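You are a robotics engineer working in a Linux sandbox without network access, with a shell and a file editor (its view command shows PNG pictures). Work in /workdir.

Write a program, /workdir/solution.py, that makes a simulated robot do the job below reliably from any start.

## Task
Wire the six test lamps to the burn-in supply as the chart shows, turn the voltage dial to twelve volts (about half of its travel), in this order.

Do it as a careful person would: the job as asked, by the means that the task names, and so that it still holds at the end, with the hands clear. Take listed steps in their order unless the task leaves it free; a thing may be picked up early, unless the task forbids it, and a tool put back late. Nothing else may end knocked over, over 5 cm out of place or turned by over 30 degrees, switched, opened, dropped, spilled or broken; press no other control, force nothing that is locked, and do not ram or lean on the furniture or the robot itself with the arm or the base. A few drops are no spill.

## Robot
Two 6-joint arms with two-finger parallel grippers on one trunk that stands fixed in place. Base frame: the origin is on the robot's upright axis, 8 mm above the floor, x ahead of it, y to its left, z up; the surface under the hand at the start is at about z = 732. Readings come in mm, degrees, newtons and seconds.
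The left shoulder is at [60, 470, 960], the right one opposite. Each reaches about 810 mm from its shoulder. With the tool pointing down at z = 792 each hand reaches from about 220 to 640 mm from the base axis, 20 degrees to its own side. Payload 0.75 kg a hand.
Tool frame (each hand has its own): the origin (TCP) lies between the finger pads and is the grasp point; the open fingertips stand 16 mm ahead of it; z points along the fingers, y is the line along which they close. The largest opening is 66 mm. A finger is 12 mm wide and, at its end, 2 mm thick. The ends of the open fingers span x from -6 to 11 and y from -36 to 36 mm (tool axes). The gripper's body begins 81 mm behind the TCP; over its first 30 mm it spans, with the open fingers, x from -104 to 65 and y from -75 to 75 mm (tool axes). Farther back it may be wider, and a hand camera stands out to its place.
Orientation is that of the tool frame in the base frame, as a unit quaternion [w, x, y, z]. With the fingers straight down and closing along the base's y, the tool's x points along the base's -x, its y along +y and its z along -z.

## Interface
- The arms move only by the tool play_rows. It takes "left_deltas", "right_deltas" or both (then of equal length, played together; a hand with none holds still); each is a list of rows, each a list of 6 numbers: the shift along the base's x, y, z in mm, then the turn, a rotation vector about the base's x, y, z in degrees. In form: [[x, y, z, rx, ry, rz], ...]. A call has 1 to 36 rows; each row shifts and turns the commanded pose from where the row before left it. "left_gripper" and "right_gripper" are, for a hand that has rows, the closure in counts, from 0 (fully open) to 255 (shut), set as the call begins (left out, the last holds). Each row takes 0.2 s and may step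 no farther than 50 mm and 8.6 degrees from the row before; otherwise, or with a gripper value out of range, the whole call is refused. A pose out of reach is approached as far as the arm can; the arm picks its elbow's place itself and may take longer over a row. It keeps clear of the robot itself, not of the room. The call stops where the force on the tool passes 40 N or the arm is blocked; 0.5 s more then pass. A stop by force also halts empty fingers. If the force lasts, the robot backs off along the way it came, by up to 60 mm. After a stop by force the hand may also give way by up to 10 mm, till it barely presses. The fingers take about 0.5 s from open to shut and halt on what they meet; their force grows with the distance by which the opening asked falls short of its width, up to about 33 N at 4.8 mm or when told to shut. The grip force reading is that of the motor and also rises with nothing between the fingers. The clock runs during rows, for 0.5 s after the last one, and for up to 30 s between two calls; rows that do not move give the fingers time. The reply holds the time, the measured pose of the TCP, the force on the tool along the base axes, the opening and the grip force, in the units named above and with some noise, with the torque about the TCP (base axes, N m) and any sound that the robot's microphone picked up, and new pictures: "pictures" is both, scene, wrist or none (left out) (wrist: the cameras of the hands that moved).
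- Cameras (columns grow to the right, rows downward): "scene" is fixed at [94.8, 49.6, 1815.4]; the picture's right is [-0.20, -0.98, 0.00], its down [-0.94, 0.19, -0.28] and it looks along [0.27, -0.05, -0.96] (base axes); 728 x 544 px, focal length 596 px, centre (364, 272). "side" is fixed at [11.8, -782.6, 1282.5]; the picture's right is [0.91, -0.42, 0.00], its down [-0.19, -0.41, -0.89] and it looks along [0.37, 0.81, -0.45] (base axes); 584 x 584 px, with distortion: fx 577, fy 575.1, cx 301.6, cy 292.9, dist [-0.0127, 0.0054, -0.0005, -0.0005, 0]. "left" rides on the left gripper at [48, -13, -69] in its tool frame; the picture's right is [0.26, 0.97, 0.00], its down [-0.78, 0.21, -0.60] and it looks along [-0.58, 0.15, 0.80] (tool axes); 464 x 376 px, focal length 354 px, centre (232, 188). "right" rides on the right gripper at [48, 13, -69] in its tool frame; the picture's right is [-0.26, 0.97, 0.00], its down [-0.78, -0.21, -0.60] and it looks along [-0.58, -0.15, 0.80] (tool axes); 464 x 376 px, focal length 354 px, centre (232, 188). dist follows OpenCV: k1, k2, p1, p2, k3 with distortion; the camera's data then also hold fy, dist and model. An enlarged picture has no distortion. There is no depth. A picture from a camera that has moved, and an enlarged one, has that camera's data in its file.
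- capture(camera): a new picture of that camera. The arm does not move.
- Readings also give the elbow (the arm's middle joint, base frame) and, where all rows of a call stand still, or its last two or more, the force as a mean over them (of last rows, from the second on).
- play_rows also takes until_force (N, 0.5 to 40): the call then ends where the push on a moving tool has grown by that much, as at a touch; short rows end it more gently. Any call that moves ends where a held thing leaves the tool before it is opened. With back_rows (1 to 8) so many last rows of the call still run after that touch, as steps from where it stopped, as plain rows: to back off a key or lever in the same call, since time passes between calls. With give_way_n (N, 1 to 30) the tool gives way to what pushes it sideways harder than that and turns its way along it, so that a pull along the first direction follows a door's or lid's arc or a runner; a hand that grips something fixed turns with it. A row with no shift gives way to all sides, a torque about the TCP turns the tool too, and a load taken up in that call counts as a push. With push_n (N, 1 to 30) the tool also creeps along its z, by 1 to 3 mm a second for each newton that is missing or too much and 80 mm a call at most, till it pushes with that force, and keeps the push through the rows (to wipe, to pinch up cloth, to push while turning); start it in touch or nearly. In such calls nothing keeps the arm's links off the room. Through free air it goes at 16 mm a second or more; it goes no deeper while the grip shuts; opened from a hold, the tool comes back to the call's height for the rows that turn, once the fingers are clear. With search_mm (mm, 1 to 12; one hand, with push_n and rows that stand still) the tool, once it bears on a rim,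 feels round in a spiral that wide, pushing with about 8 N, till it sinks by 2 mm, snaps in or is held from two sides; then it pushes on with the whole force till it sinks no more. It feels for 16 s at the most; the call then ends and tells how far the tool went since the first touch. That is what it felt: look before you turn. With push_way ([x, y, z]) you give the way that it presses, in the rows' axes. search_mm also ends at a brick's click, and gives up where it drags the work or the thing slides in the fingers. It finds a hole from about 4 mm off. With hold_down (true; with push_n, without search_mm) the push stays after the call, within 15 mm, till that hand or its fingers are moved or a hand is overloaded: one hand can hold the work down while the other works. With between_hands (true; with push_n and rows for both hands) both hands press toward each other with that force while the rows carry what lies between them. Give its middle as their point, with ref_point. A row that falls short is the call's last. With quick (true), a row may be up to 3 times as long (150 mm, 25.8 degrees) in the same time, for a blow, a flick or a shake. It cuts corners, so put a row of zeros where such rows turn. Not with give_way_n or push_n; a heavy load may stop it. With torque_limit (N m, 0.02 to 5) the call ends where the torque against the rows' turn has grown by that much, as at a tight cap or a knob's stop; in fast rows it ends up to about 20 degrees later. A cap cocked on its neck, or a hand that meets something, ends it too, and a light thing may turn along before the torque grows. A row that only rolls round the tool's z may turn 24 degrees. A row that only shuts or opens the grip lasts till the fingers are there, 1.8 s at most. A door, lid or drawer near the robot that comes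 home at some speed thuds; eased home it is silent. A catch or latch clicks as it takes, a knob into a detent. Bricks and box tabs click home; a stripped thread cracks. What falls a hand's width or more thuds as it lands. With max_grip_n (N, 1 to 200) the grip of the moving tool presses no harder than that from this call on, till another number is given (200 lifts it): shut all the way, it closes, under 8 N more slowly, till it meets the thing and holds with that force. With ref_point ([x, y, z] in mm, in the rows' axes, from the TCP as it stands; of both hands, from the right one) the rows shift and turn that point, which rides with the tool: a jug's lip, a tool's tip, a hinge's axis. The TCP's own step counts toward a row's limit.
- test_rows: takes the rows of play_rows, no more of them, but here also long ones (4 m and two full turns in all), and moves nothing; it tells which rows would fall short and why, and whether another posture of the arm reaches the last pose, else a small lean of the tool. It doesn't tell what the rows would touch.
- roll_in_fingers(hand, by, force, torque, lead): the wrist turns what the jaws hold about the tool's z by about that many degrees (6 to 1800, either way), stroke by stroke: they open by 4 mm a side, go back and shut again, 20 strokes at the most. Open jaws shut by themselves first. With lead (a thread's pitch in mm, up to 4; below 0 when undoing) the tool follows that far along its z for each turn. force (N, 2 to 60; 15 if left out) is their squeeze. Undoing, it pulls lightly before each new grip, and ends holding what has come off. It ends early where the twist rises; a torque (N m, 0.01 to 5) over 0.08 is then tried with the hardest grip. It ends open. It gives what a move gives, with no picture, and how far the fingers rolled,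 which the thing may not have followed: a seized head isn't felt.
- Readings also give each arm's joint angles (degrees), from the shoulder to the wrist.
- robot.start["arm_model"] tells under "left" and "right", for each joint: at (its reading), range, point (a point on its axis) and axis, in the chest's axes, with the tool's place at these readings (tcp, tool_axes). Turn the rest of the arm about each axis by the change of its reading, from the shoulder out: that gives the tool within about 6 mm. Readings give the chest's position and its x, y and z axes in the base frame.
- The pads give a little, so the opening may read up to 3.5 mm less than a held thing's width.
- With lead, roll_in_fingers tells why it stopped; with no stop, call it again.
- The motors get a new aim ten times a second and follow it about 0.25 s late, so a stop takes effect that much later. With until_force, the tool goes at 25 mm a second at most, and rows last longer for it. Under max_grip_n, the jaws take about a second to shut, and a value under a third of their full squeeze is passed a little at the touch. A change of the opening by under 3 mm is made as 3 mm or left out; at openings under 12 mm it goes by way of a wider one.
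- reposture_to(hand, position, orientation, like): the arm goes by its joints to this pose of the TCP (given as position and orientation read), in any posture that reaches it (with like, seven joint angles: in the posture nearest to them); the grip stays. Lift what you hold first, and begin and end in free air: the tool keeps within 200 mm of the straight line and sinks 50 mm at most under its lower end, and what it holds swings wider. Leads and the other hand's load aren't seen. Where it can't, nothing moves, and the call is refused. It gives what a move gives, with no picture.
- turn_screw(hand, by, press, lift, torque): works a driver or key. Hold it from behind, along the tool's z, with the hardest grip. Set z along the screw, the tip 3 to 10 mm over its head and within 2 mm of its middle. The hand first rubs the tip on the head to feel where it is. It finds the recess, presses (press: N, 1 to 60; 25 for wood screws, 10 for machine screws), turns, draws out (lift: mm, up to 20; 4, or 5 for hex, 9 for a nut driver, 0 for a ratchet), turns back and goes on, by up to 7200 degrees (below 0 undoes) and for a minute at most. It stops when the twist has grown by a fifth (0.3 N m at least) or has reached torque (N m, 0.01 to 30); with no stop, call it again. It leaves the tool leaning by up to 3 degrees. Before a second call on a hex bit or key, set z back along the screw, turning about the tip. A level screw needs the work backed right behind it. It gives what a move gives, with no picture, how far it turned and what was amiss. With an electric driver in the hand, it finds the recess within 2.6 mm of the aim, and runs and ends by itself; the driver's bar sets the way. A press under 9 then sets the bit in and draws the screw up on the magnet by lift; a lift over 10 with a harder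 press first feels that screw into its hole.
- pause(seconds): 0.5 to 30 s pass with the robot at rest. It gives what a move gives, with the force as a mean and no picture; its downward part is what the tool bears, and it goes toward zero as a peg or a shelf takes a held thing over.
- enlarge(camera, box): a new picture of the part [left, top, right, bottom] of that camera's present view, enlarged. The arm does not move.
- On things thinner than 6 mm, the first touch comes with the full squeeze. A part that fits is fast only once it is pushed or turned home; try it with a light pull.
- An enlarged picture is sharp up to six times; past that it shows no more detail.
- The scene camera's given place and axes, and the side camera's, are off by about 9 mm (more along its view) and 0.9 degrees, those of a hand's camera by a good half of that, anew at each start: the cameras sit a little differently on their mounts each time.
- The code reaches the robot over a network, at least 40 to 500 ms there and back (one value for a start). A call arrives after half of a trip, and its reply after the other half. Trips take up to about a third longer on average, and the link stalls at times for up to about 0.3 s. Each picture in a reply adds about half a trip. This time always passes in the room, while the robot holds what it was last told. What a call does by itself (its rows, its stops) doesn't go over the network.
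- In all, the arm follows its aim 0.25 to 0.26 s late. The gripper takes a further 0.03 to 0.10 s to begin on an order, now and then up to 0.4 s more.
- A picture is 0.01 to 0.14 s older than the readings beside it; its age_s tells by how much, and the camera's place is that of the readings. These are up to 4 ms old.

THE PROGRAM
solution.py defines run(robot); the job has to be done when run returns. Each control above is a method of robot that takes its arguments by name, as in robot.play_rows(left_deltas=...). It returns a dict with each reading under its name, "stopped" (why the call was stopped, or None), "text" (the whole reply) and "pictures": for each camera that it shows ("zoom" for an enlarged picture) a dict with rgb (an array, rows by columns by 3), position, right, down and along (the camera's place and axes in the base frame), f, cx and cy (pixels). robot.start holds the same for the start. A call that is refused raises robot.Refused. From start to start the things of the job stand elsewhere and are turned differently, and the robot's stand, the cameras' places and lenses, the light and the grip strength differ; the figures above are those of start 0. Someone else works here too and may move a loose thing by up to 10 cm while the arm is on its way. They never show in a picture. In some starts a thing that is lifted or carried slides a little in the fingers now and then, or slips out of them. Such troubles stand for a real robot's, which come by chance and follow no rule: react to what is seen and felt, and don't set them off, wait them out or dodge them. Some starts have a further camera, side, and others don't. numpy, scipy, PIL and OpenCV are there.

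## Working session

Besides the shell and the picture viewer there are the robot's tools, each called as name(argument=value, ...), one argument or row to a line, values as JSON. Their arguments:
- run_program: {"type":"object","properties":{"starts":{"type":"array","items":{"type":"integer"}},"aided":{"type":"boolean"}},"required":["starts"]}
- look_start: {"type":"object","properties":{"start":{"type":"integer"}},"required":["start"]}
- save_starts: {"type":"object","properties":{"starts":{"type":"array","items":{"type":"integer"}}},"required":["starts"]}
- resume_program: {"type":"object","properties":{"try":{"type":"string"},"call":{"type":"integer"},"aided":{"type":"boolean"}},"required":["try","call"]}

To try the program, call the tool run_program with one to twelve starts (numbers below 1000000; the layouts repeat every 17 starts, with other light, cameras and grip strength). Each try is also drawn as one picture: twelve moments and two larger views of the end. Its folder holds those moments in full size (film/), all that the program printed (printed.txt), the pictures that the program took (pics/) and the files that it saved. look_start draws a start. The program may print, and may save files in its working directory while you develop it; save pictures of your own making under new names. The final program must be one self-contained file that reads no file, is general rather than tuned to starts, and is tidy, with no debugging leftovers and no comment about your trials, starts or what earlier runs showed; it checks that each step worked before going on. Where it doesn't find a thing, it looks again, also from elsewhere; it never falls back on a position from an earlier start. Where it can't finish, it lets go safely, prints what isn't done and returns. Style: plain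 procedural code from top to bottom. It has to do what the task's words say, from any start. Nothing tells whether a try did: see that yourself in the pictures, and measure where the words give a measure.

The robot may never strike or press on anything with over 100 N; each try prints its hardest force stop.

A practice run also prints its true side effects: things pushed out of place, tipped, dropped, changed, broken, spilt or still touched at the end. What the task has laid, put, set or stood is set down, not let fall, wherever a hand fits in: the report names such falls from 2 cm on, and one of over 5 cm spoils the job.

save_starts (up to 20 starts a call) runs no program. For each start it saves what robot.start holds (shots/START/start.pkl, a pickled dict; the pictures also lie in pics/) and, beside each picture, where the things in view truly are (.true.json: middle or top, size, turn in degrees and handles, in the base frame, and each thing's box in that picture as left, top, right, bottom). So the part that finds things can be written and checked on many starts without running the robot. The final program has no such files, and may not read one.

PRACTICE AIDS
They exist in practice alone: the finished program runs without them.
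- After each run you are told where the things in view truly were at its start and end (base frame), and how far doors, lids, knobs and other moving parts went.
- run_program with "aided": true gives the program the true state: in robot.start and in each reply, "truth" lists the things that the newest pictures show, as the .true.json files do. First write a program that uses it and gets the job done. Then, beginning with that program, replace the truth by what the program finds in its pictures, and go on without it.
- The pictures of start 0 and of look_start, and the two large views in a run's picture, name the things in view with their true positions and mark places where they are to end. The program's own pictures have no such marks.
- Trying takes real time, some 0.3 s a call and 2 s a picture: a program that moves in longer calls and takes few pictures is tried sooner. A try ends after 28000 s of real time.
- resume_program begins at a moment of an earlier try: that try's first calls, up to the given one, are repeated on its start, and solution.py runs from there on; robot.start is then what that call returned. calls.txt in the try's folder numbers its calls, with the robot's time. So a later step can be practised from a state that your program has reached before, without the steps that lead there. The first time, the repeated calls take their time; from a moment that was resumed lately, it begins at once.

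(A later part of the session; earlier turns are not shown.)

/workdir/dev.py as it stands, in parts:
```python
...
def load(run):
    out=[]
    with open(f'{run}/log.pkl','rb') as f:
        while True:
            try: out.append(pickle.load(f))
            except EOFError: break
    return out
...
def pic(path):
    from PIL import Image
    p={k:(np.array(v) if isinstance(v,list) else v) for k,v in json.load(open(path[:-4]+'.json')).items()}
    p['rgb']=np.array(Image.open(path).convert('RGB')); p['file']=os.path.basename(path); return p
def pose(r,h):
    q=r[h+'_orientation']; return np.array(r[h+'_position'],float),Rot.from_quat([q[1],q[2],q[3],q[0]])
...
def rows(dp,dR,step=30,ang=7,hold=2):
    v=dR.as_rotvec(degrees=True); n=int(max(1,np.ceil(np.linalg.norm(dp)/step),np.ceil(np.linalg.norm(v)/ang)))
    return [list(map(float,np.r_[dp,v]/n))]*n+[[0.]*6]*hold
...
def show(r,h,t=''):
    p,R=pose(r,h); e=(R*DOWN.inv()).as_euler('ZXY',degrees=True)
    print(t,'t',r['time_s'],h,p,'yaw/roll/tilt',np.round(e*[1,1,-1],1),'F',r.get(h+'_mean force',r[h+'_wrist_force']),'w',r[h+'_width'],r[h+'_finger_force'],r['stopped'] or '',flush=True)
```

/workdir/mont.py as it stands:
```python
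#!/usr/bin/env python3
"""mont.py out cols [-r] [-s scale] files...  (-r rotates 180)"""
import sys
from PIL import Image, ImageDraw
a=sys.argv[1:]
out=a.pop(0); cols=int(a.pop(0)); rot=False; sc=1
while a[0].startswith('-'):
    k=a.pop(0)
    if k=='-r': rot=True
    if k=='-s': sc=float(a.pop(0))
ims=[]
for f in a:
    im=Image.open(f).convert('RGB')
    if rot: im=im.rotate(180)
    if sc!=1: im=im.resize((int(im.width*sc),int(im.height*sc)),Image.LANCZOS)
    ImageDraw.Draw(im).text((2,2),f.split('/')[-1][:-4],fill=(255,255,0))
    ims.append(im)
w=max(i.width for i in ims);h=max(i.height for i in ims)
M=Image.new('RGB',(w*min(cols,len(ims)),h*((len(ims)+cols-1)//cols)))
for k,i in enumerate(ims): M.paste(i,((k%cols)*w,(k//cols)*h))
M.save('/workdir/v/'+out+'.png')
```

View /workdir/v/a.png

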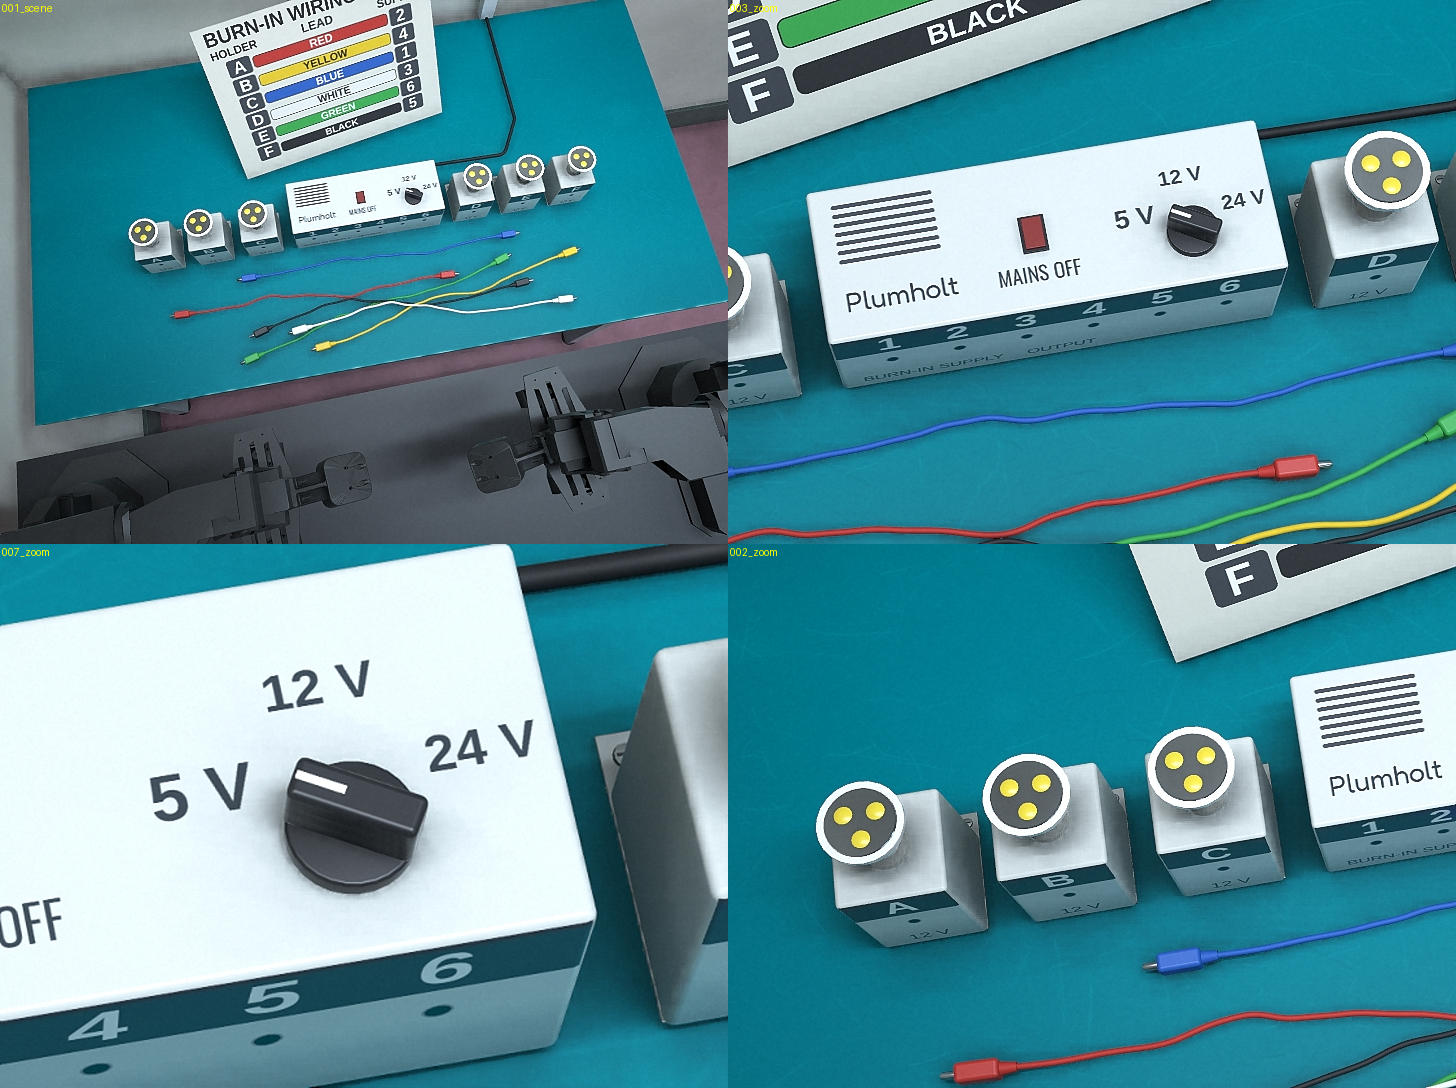

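```bash
cd /workdir; cat > kin.py <<'EOF'
from dev import *
J6=[0,1,3,4,5,6]
def model(start,h):
    m=start['arm_model'][h]; c=np.array([0,0,960.])
    return dict(at=np.radians(m['at'])[J6],pt=np.array(m['point'])[J6]+c,ax=(lambda a:a/np.linalg.norm(a,axis=1)[:,None])(np.array(m['axis'])[J6]),tcp=np.array(m['tcp'])+c,R=Rot.from_matrix(np.array(m['tool_axes']).T).as_matrix())
def fk(m,q):
    R=np.eye(3);t=np.zeros(3);A=[];P=[]
    for j in range(6):
        A.append(R@m['ax'][j]);P.append(R@m['pt'][j]+t)
        S=Rot.from_rotvec(m['ax'][j]*(q[j]-m['at'][j])).as_matrix()
        t=t+R@(m['pt'][j]-S@m['pt'][j]);R=R@S
    p=R@m['tcp']+t;A=np.array(A)
    return p,R@m['R'],np.vstack([np.cross(A,p-np.array(P)).T,A.T])
def ik(m,p,R,q):
    q=q.copy()
    for i in range(30):
        a,B,J=fk(m,q); e=np.r_[p-a,Rot.from_matrix(R@B.T).as_rotvec()]
        d=np.linalg.solve(J,e); q+=d/max(1,np.abs(d).max()/.3)
        if np.abs(d).max()<1e-7:break
    return q
def qs(r,h): return np.radians(r[h+'_joint angles'])[J6]
EOF
cat > t1.py <<'EOF'
from kin import *
np.set_printoptions(precision=2,suppress=True,linewidth=200)
st=pickle.load(open('shots/0/start.pkl','rb')); L=load('runs/004_start0'); h='right'; m=model(st,h)
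p,R=pose(st,h)
for e in L:
    if e['name']!='play_rows' or h+'_deltas' not in e['args']: continue
    for d in e['args'][h+'_deltas']: p=p+d[:3]; R=Rot.from_rotvec(d[3:],degrees=True)*R
    r=e['reply']; q=qs(r,h); pm,Rm=pose(r,h); a,B,J=fk(m,q)
    qi=ik(m,pm,Rm.as_matrix(),q); qc=ik(m,p,R.as_matrix(),q)
    W=np.r_[np.array(r[h+'_mean force'])/1000,r[h+'_wrist_torque']]
    print(e['n'],np.degrees(qi),np.degrees(qc-qi),-(J.T@W), (a-pm) if e['n']<12 else '')
print([ (e['name'],round(e['dt'],1)) for e in L[:14]])
EOF
python3 t1.py
```

```text
1 [ 89.25 -10.86 102.29   0.8   89.28  -0.4 ] [ 0.77 -0.34  0.08 -0.8  -0.4   0.38] [ 0.22 -0.84 -0.51  0.2   0.26 -0.04] [ 0.27 -0.15  0.15]
9 [ 66.5   36.32  80.63 -28.98  56.83  80.53] [-0.56  0.53 -1.17  0.43  0.08 -0.46] [ 0.71 -0.73 -3.52 -0.51 -2.13  0.01] [ 0.09 -0.22  0.44]
10 [ 53.46  46.66  72.41 -20.94  50.56  65.92] [-0.47  1.01 -2.37  0.93  1.02 -1.44] [ 0.65 -0.87 -3.8  -0.25 -2.75 -0.02] [-0.63  0.12 -0.03]
11 [ 53.45  46.68  72.35 -20.93  50.62  66.01] [-0.46  0.99 -2.31  0.92  0.96 -1.53] [ 0.42 -0.36 -3.15 -0.22 -2.42 -0.02] [ 0.04 -0.22 -0.08]
12 [ 53.45  46.68  72.35 -20.93  50.62  66.01] [-0.46  0.99 -2.31  0.92  0.96 -1.53] [ 0.3  -0.42 -3.21 -0.2  -2.42  0.07] 
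13 [ 53.44  47.1   71.42 -20.68  50.87  65.62] [-0.32  0.88 -1.99  0.72  1.04 -1.14] [ 0.64 -0.79 -3.94 -0.21 -2.56  0.05] 
14 [ 53.41  47.26  71.04 -20.63  51.1   65.73] [-0.16  1.04 -2.24  0.73  1.14 -1.24] [ 0.98 -0.98 -4.17 -0.17 -2.75  0.03] 
15 [ 53.46  47.6   70.43 -20.57  51.39  65.78] [-0.08  1.01 -2.26  0.73  1.19 -1.29] [ 1.2  -1.05 -4.13 -0.1  -2.71  0.03] 
16 [ 53.57  48.2   69.29 -20.45  51.92  65.67] [-0.07  0.73 -1.77  0.67  0.99 -1.18] [ 1.17 -1.16 -4.19 -0.16 -2.82 -0.01] 
17 [ 53.59  48.21  69.27 -20.44  51.92  65.56] [-0.21  0.4  -1.11  0.6   0.66 -1.07] [-0.01  2.01  1.9   0.26  0.57 -0.02] 
18 [ 53.61  48.15  69.97 -20.51  51.47  65.67] [-0.36  0.15 -1.17  0.62  0.77 -1.18] [-0.51  1.66  2.35  0.13  1.07 -0.04] 
19 [ 53.52  48.16  70.56 -20.44  51.3   65.53] [-0.4  -0.19 -1.14  0.49  0.61 -1.04] [-0.73  1.35  2.63  0.1   1.39 -0.02] 
20 [ 53.36  48.09  71.36 -20.55  50.72  65.62] [-0.37 -0.42 -1.32  0.54  0.86 -1.14] [-0.8   0.83  2.7   0.01  1.67 -0.08] 
21 [ 53.22  48.12  72.03 -20.62  50.44  65.68] [-0.37 -0.76 -1.38  0.55  0.82 -1.2 ] [-0.76  0.84  3.23  0.03  2.01 -0.1 ] 
22 [ 53.15  48.12  72.69 -20.78  50.03  65.74] [-0.43 -1.07 -1.43  0.66  0.9  -1.27] [-0.98  0.23  3.54  0.01  2.45 -0.1 ] 
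23 [ 53.    48.17  73.04 -20.73  49.91  65.63] [-0.41 -1.42 -1.19  0.55  0.71 -1.17] [-0.96  0.09  3.89  0.07  2.77 -0.08] 
24 [ 52.87  47.95  73.73 -20.77  49.57  65.53] [-0.42 -1.5  -1.28  0.53  0.74 -1.09] [-1.08 -0.2   3.99  0.08  2.93 -0.04] 
25 [ 52.87  47.95  73.73 -20.77  49.57  65.53] [-0.28 -1.2  -1.87  0.59  1.05 -1.07] [-0.15 -2.43 -1.06 -0.3   0.15 -0.06] 
26 [ 52.92  47.96  73.18 -20.91  49.78  65.78] [-0.19 -0.9  -1.92  0.79  1.16 -1.32] [ 0.23 -2.74 -2.53 -0.33 -0.81 -0.04] 
27 [ 52.9   47.95  72.65 -20.82  50.13  65.57] [-0.04 -0.59 -2.    0.75  1.13 -1.1 ] [ 0.59 -2.38 -2.69 -0.2  -1.07 -0.  ] 
28 [ 53.04  47.94  72.3  -20.81  50.36  65.62] [-0.05 -0.27 -2.26  0.8   1.23 -1.14] [ 0.76 -2.37 -2.94 -0.15 -1.27  0.04] 
29 [ 53.05  47.88  72.   -20.72  50.71  65.59] [-0.06 -0.41 -1.99  0.77  1.09 -1.21] [ 0.84 -2.3  -3.03 -0.13 -1.38  0.02] 
30 [ 53.11  47.94  71.93 -20.71  50.99  65.6 ] [-0.12 -0.68 -1.95  0.83  1.03 -1.32] [ 0.42 -2.13 -1.75 -0.11 -0.43 -0.02] 
31 [ 53.06  47.95  71.78 -20.46  51.31  65.34] [-0.08 -0.88 -1.83  0.64  0.93 -1.16] [ 0.56 -2.74 -2.57 -0.18 -0.85  0.01] 
32 [ 53.07  47.91  71.88 -20.48  51.25  65.38] [-0.08 -1.04 -1.97  0.72  1.21 -1.3 ] [ 0.21 -2.58 -1.52 -0.13 -0.09  0.02] 
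33 [ 53.06  47.89  71.9  -20.47  51.22  65.26] [-0.08 -0.83 -1.96  0.65  1.02 -1.08] [ 0.02 -2.48 -1.62 -0.17 -0.29  0.02] 
34 [ 53.09  47.88  71.93 -20.62  51.17  65.38] [-0.11 -0.62 -1.95  0.73  0.85 -1.1 ] [ 0.16 -1.13  0.06 -0.02  0.27 -0.02] 
35 [ 53.02  47.91  71.84 -20.33  51.05  65.16] [-0.04 -0.45 -1.83  0.38  0.75 -0.78] [ 0.15 -0.95 -0.07 -0.02  0.13  0.01] 
36 [ 53.07  47.93  71.77 -20.53  50.91  65.33] [-0.09 -0.26 -1.73  0.52  0.67 -0.85] [ 0.35 -0.75 -0.56 -0.06 -0.35 -0.03] 
37 [ 53.08  47.98  71.68 -20.53  50.7   65.36] [-0.09 -0.11 -1.61  0.45  0.67 -0.78] [ 0.33 -0.06 -0.17  0.04 -0.3  -0.  ] 
38 [ 53.12  47.95  71.75 -20.65  50.53  65.63] [-0.13  0.13 -1.67  0.51  0.62 -0.94] [ 0.61 -0.32 -1.39 -0.03 -1.14 -0.01] 
39 [ 53.12  47.89  71.89 -20.81  50.15  65.68] [-0.14  0.4  -1.78  0.61  0.79 -0.89] [ 0.38 -0.05 -1.12 -0.04 -1.    0.01] 
40 [ 53.11  47.92  71.83 -20.81  49.91  65.69] [-0.12  0.57 -1.71  0.54  0.81 -0.81] [ 0.19  0.83 -0.17 -0.03 -0.59 -0.05] 
41 [ 53.11  47.92  71.83 -20.81  49.91  65.69] [-0.12  0.36 -1.72  0.61  1.02 -0.91] [ 0.23  0.26 -0.45 -0.   -0.41 -0.01] 
42 [ 53.12  47.92  71.83 -20.87  50.02  65.73] [-0.13  0.15 -1.74  0.73  1.13 -1.04] [ 0.13 -0.37 -0.71 -0.03 -0.24  0.02] 
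43 [ 53.12  47.9   71.88 -20.88  50.    65.74] [-0.13 -0.03 -1.81  0.81  1.37 -1.16] [ 0.11 -0.04  0.17  0.1   0.27  0.03] 
44 [ 53.11  47.95  71.8  -20.78  50.42  65.6 ] [-0.12 -0.28 -1.76  0.77  1.16 -1.12] [ 0.02 -0.92 -0.25  0.03  0.28  0.04] 
45 [ 53.12  47.99  71.69 -20.7   50.64  65.52] [-0.3  -0.09 -2.12  0.78  1.11 -1.32] [ 0.16 -2.21 -3.18 -0.34 -1.45  0.  ] 
46 [ 53.06  47.97  71.09 -20.65  50.9   65.3 ] [-0.42  0.17 -1.99  0.83  1.01 -1.39] [ 0.15 -1.69 -3.13 -0.31 -1.63  0.03] 
47 [ 52.88  47.97  70.72 -20.57  51.02  64.88] [-0.4   0.4  -2.09  0.85  1.06 -1.26] [ 0.25 -1.41 -3.52 -0.29 -2.07  0.01] 
48 [ 52.69  47.88  70.34 -20.36  51.07  64.62] [-0.39  0.74 -2.2   0.73  1.19 -1.27] [ 0.39 -1.43 -4.01 -0.28 -2.48  0.04] 
49 [ 52.67  47.88  70.35 -20.35  51.06  64.6 ] [-0.2   0.5  -1.72  0.63  1.03 -0.98] [-0.11  0.91  0.48  0.05 -0.02  0.01] 
50 [ 52.73  47.91  70.43 -20.34  51.14  64.77] [-0.09  0.23 -1.33  0.52  0.78 -0.86] [-0.1   1.89  2.41  0.26  1.   -0.  ] 
51 [ 52.89  47.95  70.84 -20.49  51.01  65.1 ] [-0.08 -0.05 -1.27  0.58  0.73 -0.91] [-0.07  1.27  2.55  0.26  1.29 -0.02] 
52 [ 53.05  47.97  71.24 -20.49  50.98  65.33] [-0.06 -0.3  -1.2   0.48  0.6  -0.85] [-0.29  1.18  2.93  0.21  1.65 -0.01] 
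53 [ 53.18  47.9   71.81 -20.56  50.68  65.5 ] [-0.02 -0.47 -1.31  0.45  0.74 -0.73] [-0.24  0.92  2.93  0.23  1.73 -0.03] 
54 [ 53.32  47.95  72.27 -20.71  50.49  65.71] [ 0.01 -0.74 -1.31  0.5   0.77 -0.66] [-0.48  0.79  3.32  0.23  2.05 -0.01] 
55 [ 53.59  47.94  72.68 -20.94  50.31  66.31] [-0.08 -0.96 -1.27  0.64  0.79 -0.98] [-0.38  0.6   3.44  0.25  2.2  -0.02] 
56 [ 53.75  47.9   72.89 -21.02  50.2   66.56] [-0.06 -1.15 -1.04  0.62  0.75 -0.94] [-0.48  0.45  3.66  0.25  2.43 -0.03] 
57 [ 53.75  47.9   72.89 -21.02  50.2   66.56] [-0.24 -0.93 -1.48  0.72  0.9  -1.22] [-0.42 -0.27  1.94  0.02  1.49 -0.07] 
58 [ 53.74  47.94  72.81 -21.05  50.32  66.43] [-0.4  -0.74 -1.85  0.85  0.94 -1.38] [-0.49 -1.72 -0.7  -0.2   0.1   0.  ] 
59 [ 53.59  47.92  72.55 -20.95  50.27  66.07] [-0.43 -0.49 -2.05  0.84  1.15 -1.3 ] [-0.03 -2.7  -3.   -0.39 -1.14 -0.02] 
60 [ 53.36  47.93  71.99 -20.79  50.45  65.64] [-0.37 -0.26 -1.95  0.78  1.13 -1.16] [ 0.11 -1.99 -2.94 -0.32 -1.34  0.  ] 
[('play_rows', 2.6), ('enlarge', 1.1), ('enlarge', 0.8), ('enlarge', 0.7), ('enlarge', 0.7), ('enlarge', 0.7), ('enlarge', 0.7), ('enlarge', 0.9), ('play_rows', 2.7), ('play_rows', 1.6), ('play_rows', 1.4), ('play_rows', 2.3), ('play_rows', 1.2), ('play_rows', 1.2)]
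```

```bash
cd /workdir; P=runs/004_start0; ./mont.py a 2 -s 1.5 -r $P/pics/010_right.png $P/pics/012_right.png
cat > t2.py <<'EOF'
from dev import *
from scipy.optimize import least_squares
np.set_printoptions(precision=1,suppress=True,linewidth=200)
P='runs/004_start0/pics/'
s=pic(P+'001_scene.png');z3=pic(P+'003_zoom.png');z7=pic(P+'007_zoom.png');z2=pic(P+'002_zoom.png')
def proj(p,X,x):
    R=Rot.from_rotvec(x[3:6]).as_matrix()@np.array([p['right'],p['down'],p['along']]).T
    c=(np.array(X,float)-p['position']-x[:3])@R; return c[:2]/c[2]*p['f']+[p['cx'],p['cy']]
def res(x):
    sx,sy,yaw,W,D,H,hz,pit,bz,dx,dy=x[6:]; Rz=Rot.from_euler('z',yaw,degrees=True)
    S=lambda a,b,c:Rz.apply([a,b,c])+[sx,sy,732.3]
    O=[(s,[390,344,739],(181,314.5)),(s,[370,-158,739],(447.5,274.5)),(s,[281,96,739],(323.5,346.5)),(s,[369,-397,739],(569.5,252.5)),(s,[426,-292,739],(507.5,234.5)),(s,[281,-363,739],(565,299.5)),(s,[284,228,739],(252.5,358.5)),
    (z3,S(0,W/2,H),(830-728,344)),(z3,S(0,-W/2,H),(1288-728,267)),(z3,S(D,W/2,H),(806-728,195)),(z3,S(D,-W/2,H),(1255-728,121)),(z3,S(0,W/2,0),(845-728,388)),(z3,S(0,-W/2,0),(1273-728,315)),
    (z3,S(0,2.5*pit,hz),(893-728,359)),(z3,S(0,-2.5*pit,hz),(1226.5-728,302.5)),(z7,S(0,-2.5*pit,hz),(438,1011-544)),(z7,S(0,-.5*pit,hz),(96,1069-544)),(z7,S(0,-W/2,H),(597,918-544)),(z7,S(0,-W/2,0),(556,1044-544)),(z7,S(0,-W/2,bz),(581,963-544)),(z7,S(dx,dy,H+3),(352,827-544))]
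    return np.r_[np.concatenate([proj(p,X,x)-u for p,X,u in O]),x[:3]/10,x[3:6]/.015]
r=least_squares(res,[0]*6+[480,0,0,250,90,80,40,40,50,40,-80]); print(r.x,np.degrees(r.x[3:6]),np.abs(r.fun).max())
def back(p,u,z,x=r.x):
    R=Rot.from_rotvec(x[3:6]).as_matrix()@np.array([p['right'],p['down'],p['along']]).T
    d=R@[(u[0]-p['cx'])/p['f'],(u[1]-p['cy'])/p['f'],1];o=p['position']+x[:3];return o+d*(z-o[2])/d[2]
H=r.x[11]+732.3
print('holder C top',back(z2,(1160-728,848-544),H),back(z2,(1269-728,832-544),H),back(z2,(1254-728,737-544),H))
print('holder A top',back(z2,(835-728,903-544),H),back(z2,(947-728,889-544),H),back(z2,(938-728,789-544),H))
print('holes',[back(z2,(a-728,b-544),732.3+r.x[12]) for a,b in((914,921),(1070,895),(1223,869))])
print('table',[back(s,u,732.3) for u in((28,88),(35,425),(622,0),(727,302))])
print('plug',[back(z2,(a-728,b-544),738.8) for a,b in((1142,968),(1157,965),(1201,959),(1219,956))])
print('chart',back(s,(248,178),732.3),back(s,(442,113),732.3))
EOF
python3 t2.py
```

```text
[ -0.9   1.2   7.5   0.   -0.    0.  476.6 -28.9  -0.9 278.9  98.1  82.3  38.1  42.2  54.   31.6 -87.2] [ 0.3 -0.2  0.3] 1.0656235862428503
holder C top [483.6 202.  814.6] [481.1 136.9 814.6] [543.1 136.6 814.6]
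holder A top [486.7 394.5 814.6] [482.6 328.8 814.6] [546.6 327.7 814.6]
holes [array([482.9, 363. , 770.4]), array([481.1, 267.1, 770.4]), array([479.6, 172.3, 770.4])]
table [array([940.1, 611.7, 732.3]), array([242.3, 624. , 732.3]), array([ 909.1, -680. ,  732.3]), array([ 218.8, -661.2,  732.3])]
plug [array([436.3, 235.1, 738.8]), array([436.4, 225.7, 738.8]), array([434.9, 198.1, 738.8]), array([434.7, 186.7, 738.8])]
chart [645.  185.5 732.3] [ 712.7 -228.7  732.3]
```

View /workdir/v/a.png

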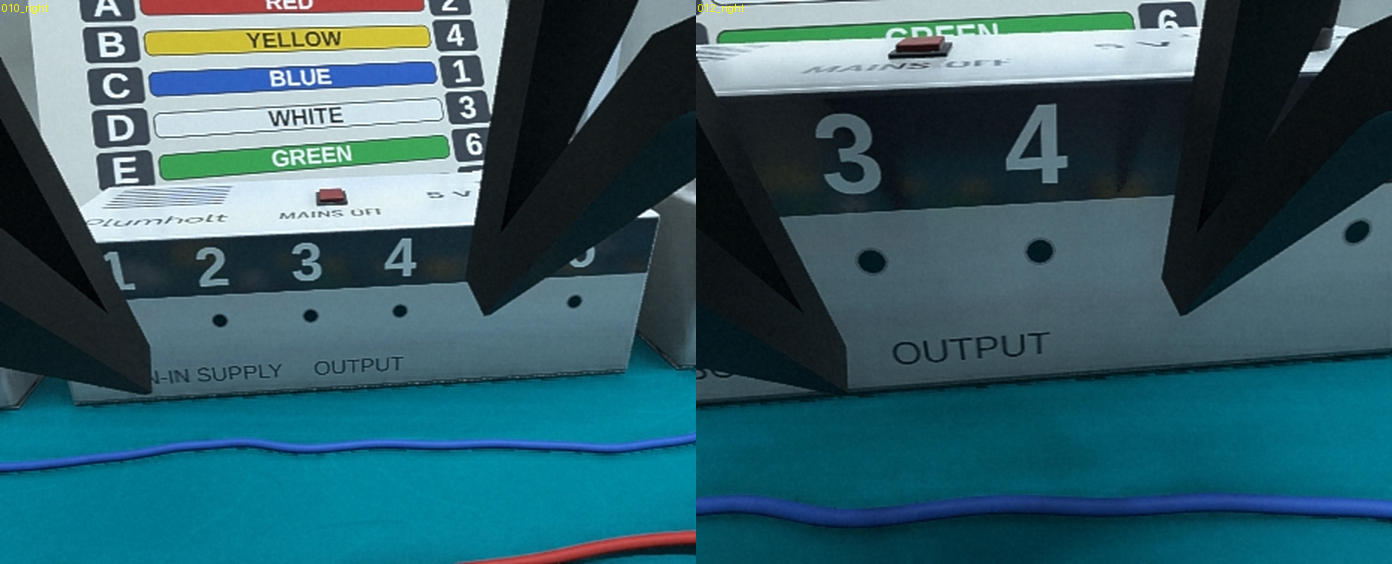

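```bash
cd /workdir; cat > servo.py <<'EOF'
from kin import *
BAND=np.radians([0.18,1.2,0.45,0.12,0.22,0.2])
def mkarm(rb,h,start=None):
    a=dict(h=h,m=model(start or rb.start,h),e=np.zeros(6),rb=rb); upd(a,rb.start); return a
def upd(a,r):
    p,R=pose(r,a['h']); a['p']=p;a['R']=R.as_matrix();a['q']=ik(a['m'],p,a['R'],qs(r,a['h']))
def play(a,dq,hold=1,step=30,**kw):
    q0=a['q'];p0,R0,_=fk(a['m'],q0+a['e']);p1,R1,_=fk(a['m'],q0+a['e']+dq)
    r=a['rb'].play_rows(**{a['h']+'_deltas':rows(p1-p0,Rot.from_matrix(R1@R0.T),hold=hold,step=step)},**kw)
    upd(a,r); a['e']=np.clip(a['e']+dq-(a['q']-q0),-BAND,BAND); return r
def goto(a,P,R,tol=1.0,n=4,**kw):
    R=R.as_matrix();P=np.array(P,float); upd(a,a['rb'].last)
    d=ik(a['m'],P,R,a['q'])-a['q']
    r=play(a,d+np.sign(d)*BAND*.7*np.minimum(1,np.abs(d)/.003)-a['e'],**kw); errs=[np.round(a['p']-P,1)]
    for i in range(n):
        if np.linalg.norm(P-a['p'])<tol:break
        J=fk(a['m'],a['q'])[2]; w=np.r_[1,1,1,[25]*3]
        er=np.r_[P-a['p'],Rot.from_matrix(R@a['R'].T).as_rotvec()]
        d=np.linalg.solve(J,er); free=[0,1,2,3,4,5] if abs(d[1])>np.radians(.6) else [0,2,3,4,5]
        d=np.zeros(6);d[free]=np.linalg.lstsq((J*w[:,None])[:,free],er*w,rcond=None)[0]
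        want=np.where(np.sign(d)*a['e']>.85*BAND,a['e'],np.sign(d)*BAND*.85)
        r=play(a,d+want-a['e']); errs.append(np.round(a['p']-P,1))
    print('  goto',a['h'],P,*errs,'ang',round(np.degrees(Rot.from_matrix(R@a['R'].T).magnitude()),1),r['stopped'] or ''); return r
EOF
cat > solution.py <<'EOF'
import sys; sys.path.insert(0,'/workdir')
from servo import *
def run(robot):
    rb=Log(robot); L=mkarm(rb,'left');R=mkarm(rb,'right'); Z=[[0.]*6]
    goto(R,[369,-153,900],att(-45,15),n=0)
    goto(R,[369,-153,800],att(-93,15),right_gripper=130); rb.capture(camera='right')
    goto(R,[369,-153,751],att(-93,15),step=10); rb.capture(camera='right')
    rb.enlarge(camera='side',box=[260,260,420,420])
    r=rb.play_rows(right_deltas=Z*4,right_gripper=255,pictures='wrist'); show(r,'right')
    goto(R,[369,-153,800],att(-93,15),n=0); rb.capture(camera='right')
    goto(R,[435,-92,782],att(0,15)); rb.capture(camera='right'); rb.enlarge(camera='right',box=[152,90,312,220])
    for P,A in (([380,110,830],att(-60,15)),([330,60,820],att(-50,20)),([380,80,790],att(-65,35)),([340,120,860],att(-70,30))):
        goto(L,P,A,n=0); p=rb.capture(camera='left')['pictures']['left']
        c=np.array([p['right'],p['down'],p['along']])@(np.array([455,-92,772])-p['position']);u=c[:2]/c[2]*p['f']+[232,188]
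        rb.enlarge(camera='left',box=[int(u[0]-75),int(u[1]-60),int(u[0]+75),int(u[1]+60)])
    rb.enlarge(camera='side',box=[240,200,460,420]);rb.capture(camera='scene')
    print(time.time()-rb.t0)
EOF
```

```text
(no output)
```

run_program(
  starts=[0],
)

```text
start 0: the program ran to its end; ended at 53 s after 37 calls; force stops 0; side effects: bi red lead b is still touched; picture: runs/005_start0/film.png
truly, at the start (base frame, mm): red lead middle [380.0, 93.0, 735.0]; red plug middle [390.0, 344.0, 739.0], turned -97.0 degrees; red plug middle [370.0, -158.0, 739.0], turned -35.0 degrees; yellow lead middle [326.0, -150.0, 736.0]; yellow plug middle [281.0, 96.0, 739.0], turned -5.0 degrees; yellow plug middle [369.0, -397.0, 739.0], turned -101.0 degrees; blue lead middle [432.0, -40.0, 735.0]; blue plug middle [436.0, 212.0, 739.0], turned -75.0 degrees; blue plug middle [426.0, -292.0, 739.0], turned -77.0 degrees; white lead middle [310.0, -115.0, 738.0]; white plug middle [319.0, 133.0, 739.0], turned -84.0 degrees; white plug middle [281.0, -363.0, 739.0], turned 175.0 degrees; green lead middle [335.0, -19.0, 735.0]; green plug middle [284.0, 228.0, 739.0], turned -10.0 degrees; green plug middle [380.0, -266.0, 739.0], turned -48.0 degrees; black lead middle [337.0, -43.0, 736.0]
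truly, at the end (base frame, mm): red lead middle [373.0, 93.0, 742.0]; red plug middle [390.0, 339.0, 739.0], turned 10.0 degrees; red plug middle [447.0, -81.0, 770.0], turned 113.0 degrees; yellow lead middle [326.0, -150.0, 736.0]; yellow plug middle [281.0, 96.0, 739.0], turned -11.0 degrees; yellow plug middle [369.0, -397.0, 739.0], turned -98.0 degrees; blue lead middle [432.0, -40.0, 735.0]; blue plug middle [436.0, 212.0, 739.0], turned -75.0 degrees; blue plug middle [426.0, -292.0, 739.0], turned -77.0 degrees; white lead middle [310.0, -114.0, 738.0]; white plug middle [320.0, 134.0, 739.0], turned -83.0 degrees; white plug middle [281.0, -363.0, 739.0], turned -161.0 degrees; green lead middle [338.0, -16.0, 735.0]; green plug middle [284.0, 229.0, 739.0], turned 4.0 degrees; green plug middle [381.0, -264.0, 739.0], turned -80.0 degrees; black lead middle [337.0, -43.0, 736.0]
  goto right [ 369. -153.  900.] [-2.6 -3.1 -3.6] ang 1.3 
  goto right [ 369. -153.  800.] [-4.3 -2.5 -2.7] [-1.4 -1.5 -1.2] [1.6 2.3 1.4] [1.2 0.6 1.2] [-0.2  0.5  0.4] ang 0.5 
  goto right [ 369. -153.  751.] [-1.3 -1.4  1.9] [-1.2 -1.6  1.3] [-1.1 -1.4  1.3] [-0.8 -1.4  1. ] [-0.4 -0.8  1. ] ang 0.5 
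 t 23.6 right [ 366.9 -151.8  751.9] yaw/roll/tilt [-93.   -0.2  15.4] F [-10.29, -7.62, 18.78] w 12.2 32.8 
  goto right [ 369. -153.  800.] [ 0.4 -0.3 -9.8] ang 0.9 
  goto right [435. -92. 782.] [ 2.4 -0.4 -1. ] [ 1.9 -0.5 -4.5] [ 0.2 -1.2 -5.1] [-0.4  0.  -0.2] ang 0.2 
  goto left [380. 110. 830.] [-3.1  3.9 -1.3] ang 1.6 
  goto left [330.  60. 820.] [ 0.1  4.3 -2. ] ang 0.5 
  goto left [380.  80. 790.] [-2.8  2.1 -1.3] ang 0.5 
  goto left [340. 120. 860.] [ 0.   3.6 -2. ] ang 0.5 
69.33066177368164
```

```bash
cd /workdir; P=runs/005_start0/pics; ls $P/*.png | xargs -n1 basename | tr '\n' ' '; F=$(python3 -c "
from dev import *
print(*['$P/'+p['file'] for e in load('runs/005_start0') if e['args'].get('camera') not in ('side','scene') for p in e['reply']['pictures'].values()])"); ./mont.py a 3 -r $(echo $F | cut -d' ' -f1-6);  ./mont.py b 4 -r $(echo $F | cut -d' ' -f7-14)
```

```text
000_left.png 000_right.png 000_scene.png 000_side.png 009_right.png 016_right.png 017_zoom.png 018_right.png 021_right.png 027_right.png 028_zoom.png 031_left.png 032_zoom.png 035_left.png 036_zoom.png 038_left.png 039_zoom.png 042_left.png 043_zoom.png 044_zoom.png 045_scene.png 
```

View /workdir/v/a.png

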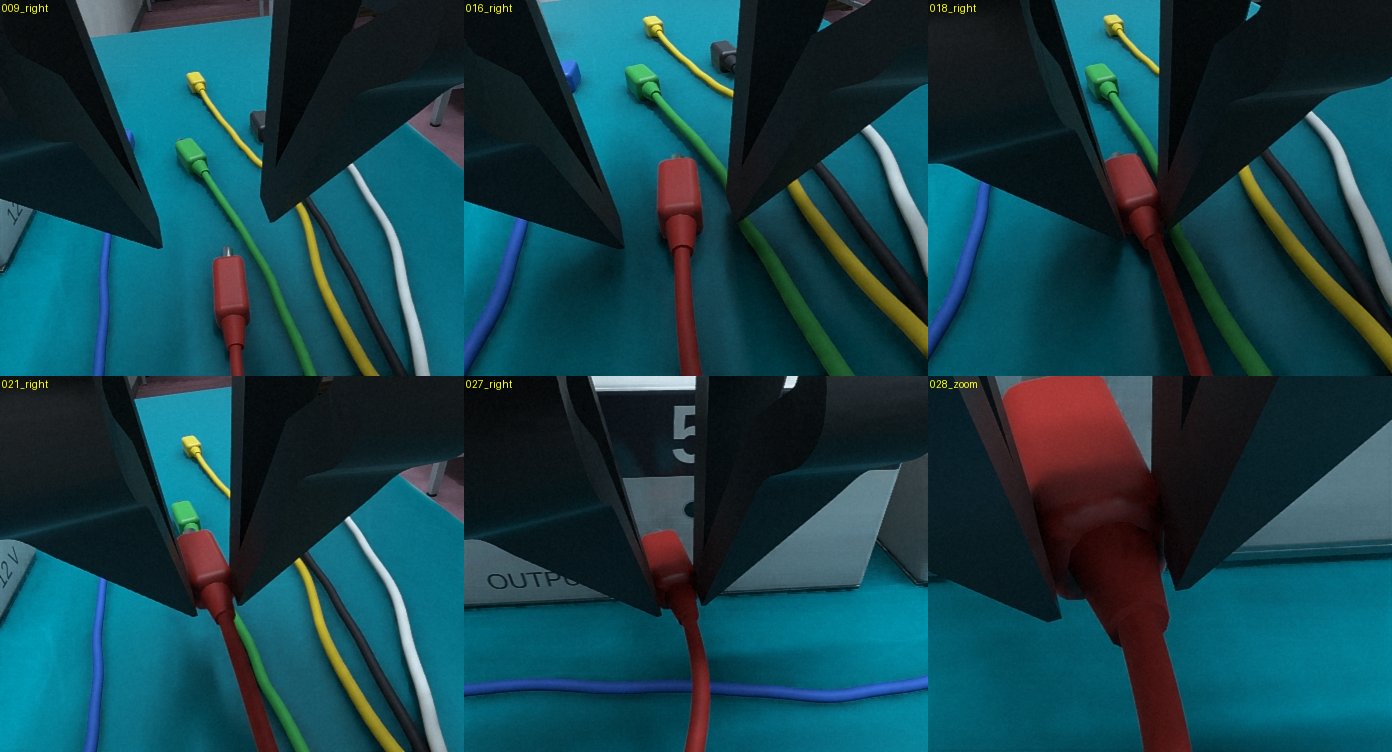

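View /workdir/v/b.png

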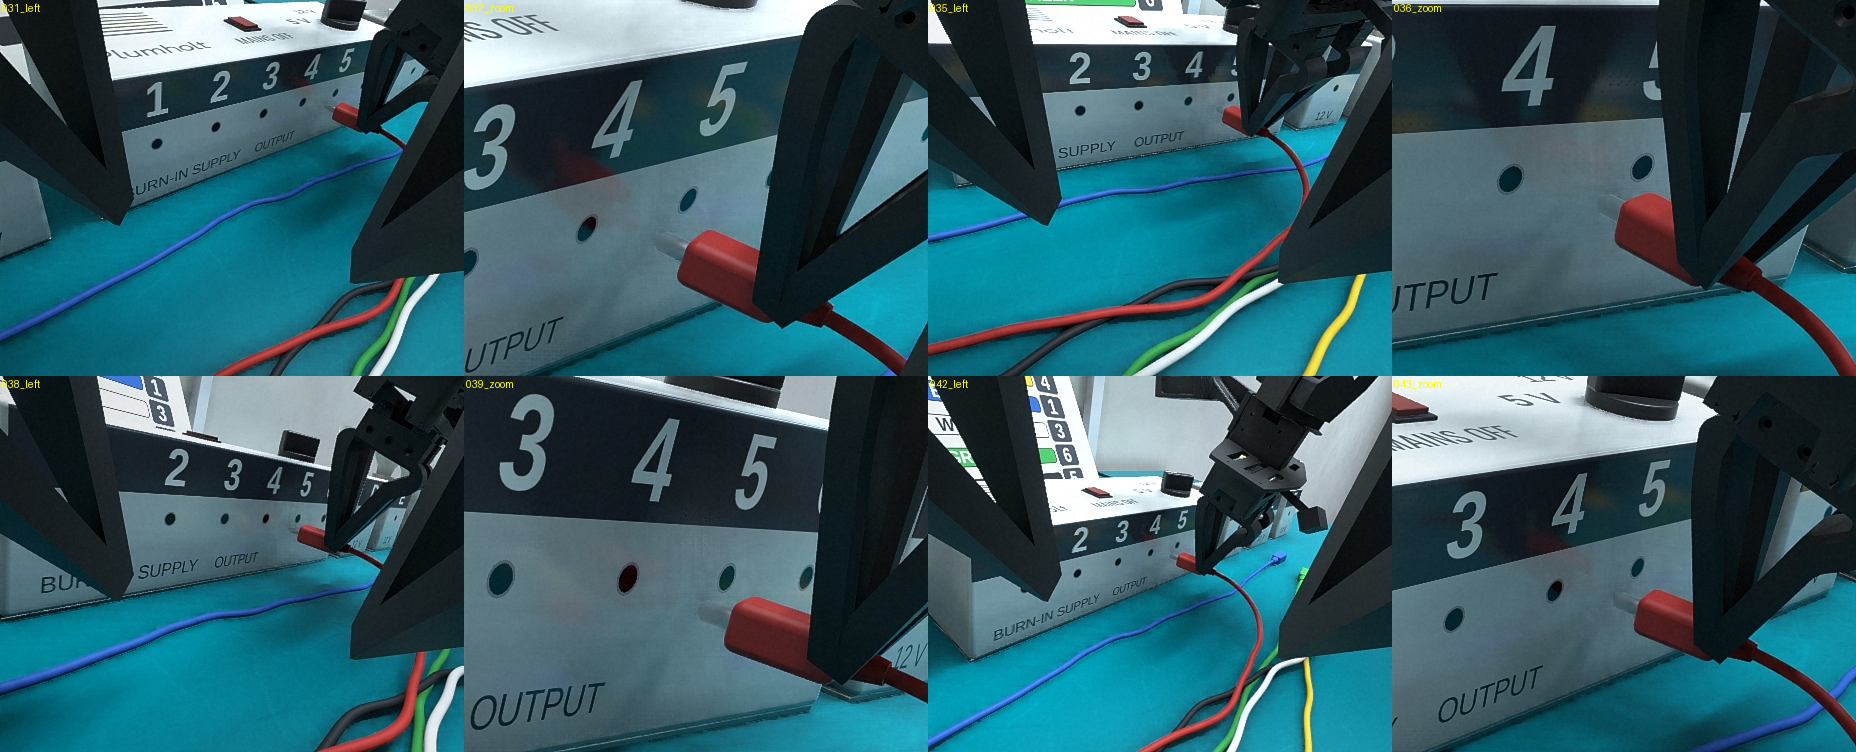

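```bash
cd /workdir; cat > vis.py <<'EOF'
import numpy as np, cv2
from scipy.spatial.transform import Rotation as Rot
def turn(v): return cv2.Rodrigues(np.asarray(v,float))[0]
def turn_of(R): return Rot.from_matrix(R).as_rotvec()
def view_of(p):
    R=Rot.from_matrix(np.array([p['right'],p['down'],p['along']]).T).as_matrix()
    return dict(rgb=p['rgb'],o=np.array(p['position'],float),R=R,f=p['f'],c=np.array([p['cx']-.5,p['cy']-.5]))
def project(v,X):
    c=(np.asarray(X,float)-v['o'])@v['R']; return c[...,:2]/np.maximum(c[...,2:],1.)*v['f']+v['c']
def rays(v,u):
    d=(np.asarray(u,float)-v['c'])/v['f']; return np.concatenate([d,np.ones_like(d[...,:1])],-1)@v['R'].T
def sample(im,u):
    u=np.asarray(u,np.float32); s=u.shape[:-1]; n=int(np.prod(s)); w=1024
    m=np.zeros((-(-n//w)*w,2),np.float32); m[:n]=u.reshape(-1,2)
    o=cv2.remap(im,m.reshape(-1,w,2),None,cv2.INTER_LINEAR,borderMode=cv2.BORDER_CONSTANT)
    return o.reshape((-1,)+im.shape[2:])[:n].reshape(s+im.shape[2:])
def inside(v,u,m=2):
    h,w=v['rgb'].shape[:2]; return (u[...,0]>m)&(u[...,1]>m)&(u[...,0]<w-1-m)&(u[...,1]<h-1-m)
def holes_in(v):
    g=cv2.GaussianBlur(v['rgb'][...,0].astype(np.float32),(0,0),1); bg=cv2.medianBlur(v['rgb'][...,0].copy(),61).astype(np.float32)
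    n,lab,st,ce=cv2.connectedComponentsWithStats(((g<.55*bg)&(bg>30)).astype(np.uint8))
    return [(ce[i],st[i,4]) for i in range(1,n) if st[i,4]>30 and st[i,4]>.7*st[i,2]*st[i,3]]
EOF
cat > t3.py <<'EOF'
from dev import *; from vis import *
np.set_printoptions(precision=2,suppress=True,linewidth=200)
from scipy.optimize import least_squares
def rect(v,y0,y1,s=6):
    Y,Z=np.meshgrid(np.arange(y0,y1,-1/s),np.arange(90,-10,-1/s)); im=sample(v['rgb'],project(v,np.stack([0*Y,Y,Z],-1))).copy()
    for z in range(0,90,10): cv2.line(im,(0,int((90-z)*s)),(25,int((90-z)*s)),(255,255,0)); cv2.line(im,(im.shape[1]//2,int((90-z)*s)),(im.shape[1]//2+15,int((90-z)*s)),(255,255,0))
    for y in range(-400,400,10): cv2.line(im,(int((y0-y)*s),350),(int((y0-y)*s),365 if y%50 else 390),(255,255,0))
    return im
def edge(v,a,b,pol):
    a=np.array([463,375])-np.array(a,float);b=np.array([463,375])-np.array(b,float);t=(b-a)/np.linalg.norm(b-a);n=np.array([-t[1],t[0]])
    u=np.linspace(a,b,12);s=np.arange(-4,4.01,.25);g=cv2.GaussianBlur(v['rgb'][...,0].astype(np.float32),(0,0),.8)
    p=sample(g,u[:,None]+s[:,None]*n);d=np.abs(p[:,4:]-p[:,:-4]);return u+s[2:-2][d.argmax(1)][:,None]*n
V=[view_of(pic(f)) for f in('runs/004_start0/pics/010_right.png','runs/004_start0/pics/012_right.png','runs/005_start0/pics/031_left.png','runs/003_start0/pics/005_zoom.png')]
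for v in V: v['o']=v['o']-[476.6,-28.9,732.3]; print([(np.round([463,375]-h[0]),h[1]) for h in holes_in(v)])
H=[{2:(147,213),3:(207,210),4:(266,207),6:(383,201)},{3:(117,174),4:(229,167),6:(440,154)},{1:(157,143),2:(215,127),3:(263,114),4:(302,102)},{4:(62,148),5:(212,141),6:(356,134)}]
E=[[('b',(100,199),(300,187)),('t',(80,161),(310,151)),('f',(110,267),(410,248)),('r',(426,200),(419,240)),('l',(47,250),(50,265))],
   [('b',(70,143),(305,127)),('t',(30,63),(325,52)),('f',(110,258),(455,235))],
   [('b',(125,129),(350,81)),('t',(120,80),(355,44)),('f',(140,205),(320,142))],
   [('b',(10,109),(370,95)),('t',(10,14),(340,3)),('f',(10,258),(440,236)),('r',(460,190),(450,230))]]
HH=[];EE=[]
for v,h,e in zip(V,H,E):
    c=np.array([x[0] for x in holes_in(v)]); HH.append([(k,c[np.linalg.norm(c-([463,375]-np.array(u)),axis=1).argmin()]) for k,u in h.items() if np.linalg.norm(c-([463,375]-np.array(u)),axis=1).min()<4]); EE.append([(k,edge(v,a,b,1)) for k,a,b in e])
def cams(x): return [dict(v,o=v['o']+x[4+6*i:7+6*i],R=turn(x[7+6*i:10+6*i])@v['R']) for i,v in enumerate(V)]
def res(x):
    o=[]
    for v,h,e in zip(cams(x),HH,EE):
        for k,u in h:o.append(3*(project(v,[0,(3.5-k)*42,40])-u))
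        for k,u in e:
            d=rays(v,u);t=-v['o'][0]/d[:,0];X=v['o']+d*t[:,None]
            o.append({'b':X[:,2]-x[0],'t':X[:,2]-x[1],'f':X[:,2]-x[2],'r':X[:,1]+x[3],'l':X[:,1]-x[3]}[k]*v['f']/t)
    return np.concatenate(o)
r=least_squares(res,np.r_[54,80,1,140,np.zeros(24)],loss='soft_l1',f_scale=.3);print(r.x[:4],np.std(r.fun))
for i in range(4):print(r.x[4+6*i:7+6*i],np.degrees(r.x[7+6*i:10+6*i]))
C=cams(r.x);cv2.imwrite('v/a.png',np.hstack([rect(C[3],-30,-160),rect(C[1],40,-40)])[...,::-1])
EOF
python3 t3.py
```

```text
[(array([146., 213.]), np.int32(59)), (array([207., 210.]), np.int32(58)), (array([266., 207.]), np.int32(55)), (array([383., 201.]), np.int32(55))]
[(array([117., 174.]), np.int32(233)), (array([229., 167.]), np.int32(218)), (array([440., 154.]), np.int32(195)), (array([149.,  34.]), np.int32(322)), (array([ 4., 23.]), np.int32(54))]
[(array([156., 143.]), np.int32(80)), (array([254.,   1.]), np.int32(64)), (array([221.,   1.]), np.int32(33))]
[(array([ 63., 148.]), np.int32(383)), (array([211., 141.]), np.int32(365)), (array([357., 134.]), np.int32(354))]
[ 53.15  80.67   0.1  138.36] 0.8161159781547207
[-17.17  -5.   -10.43] [-4.15 -4.61  9.06]
[-14.69  -3.47  -6.15] [-4.34 -3.34  9.47]
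[-13.31  -9.9    2.05] [-1.21  1.28  9.15]
[-12.88  -6.07  -6.12] [-3.94 -3.18 10.01]
```

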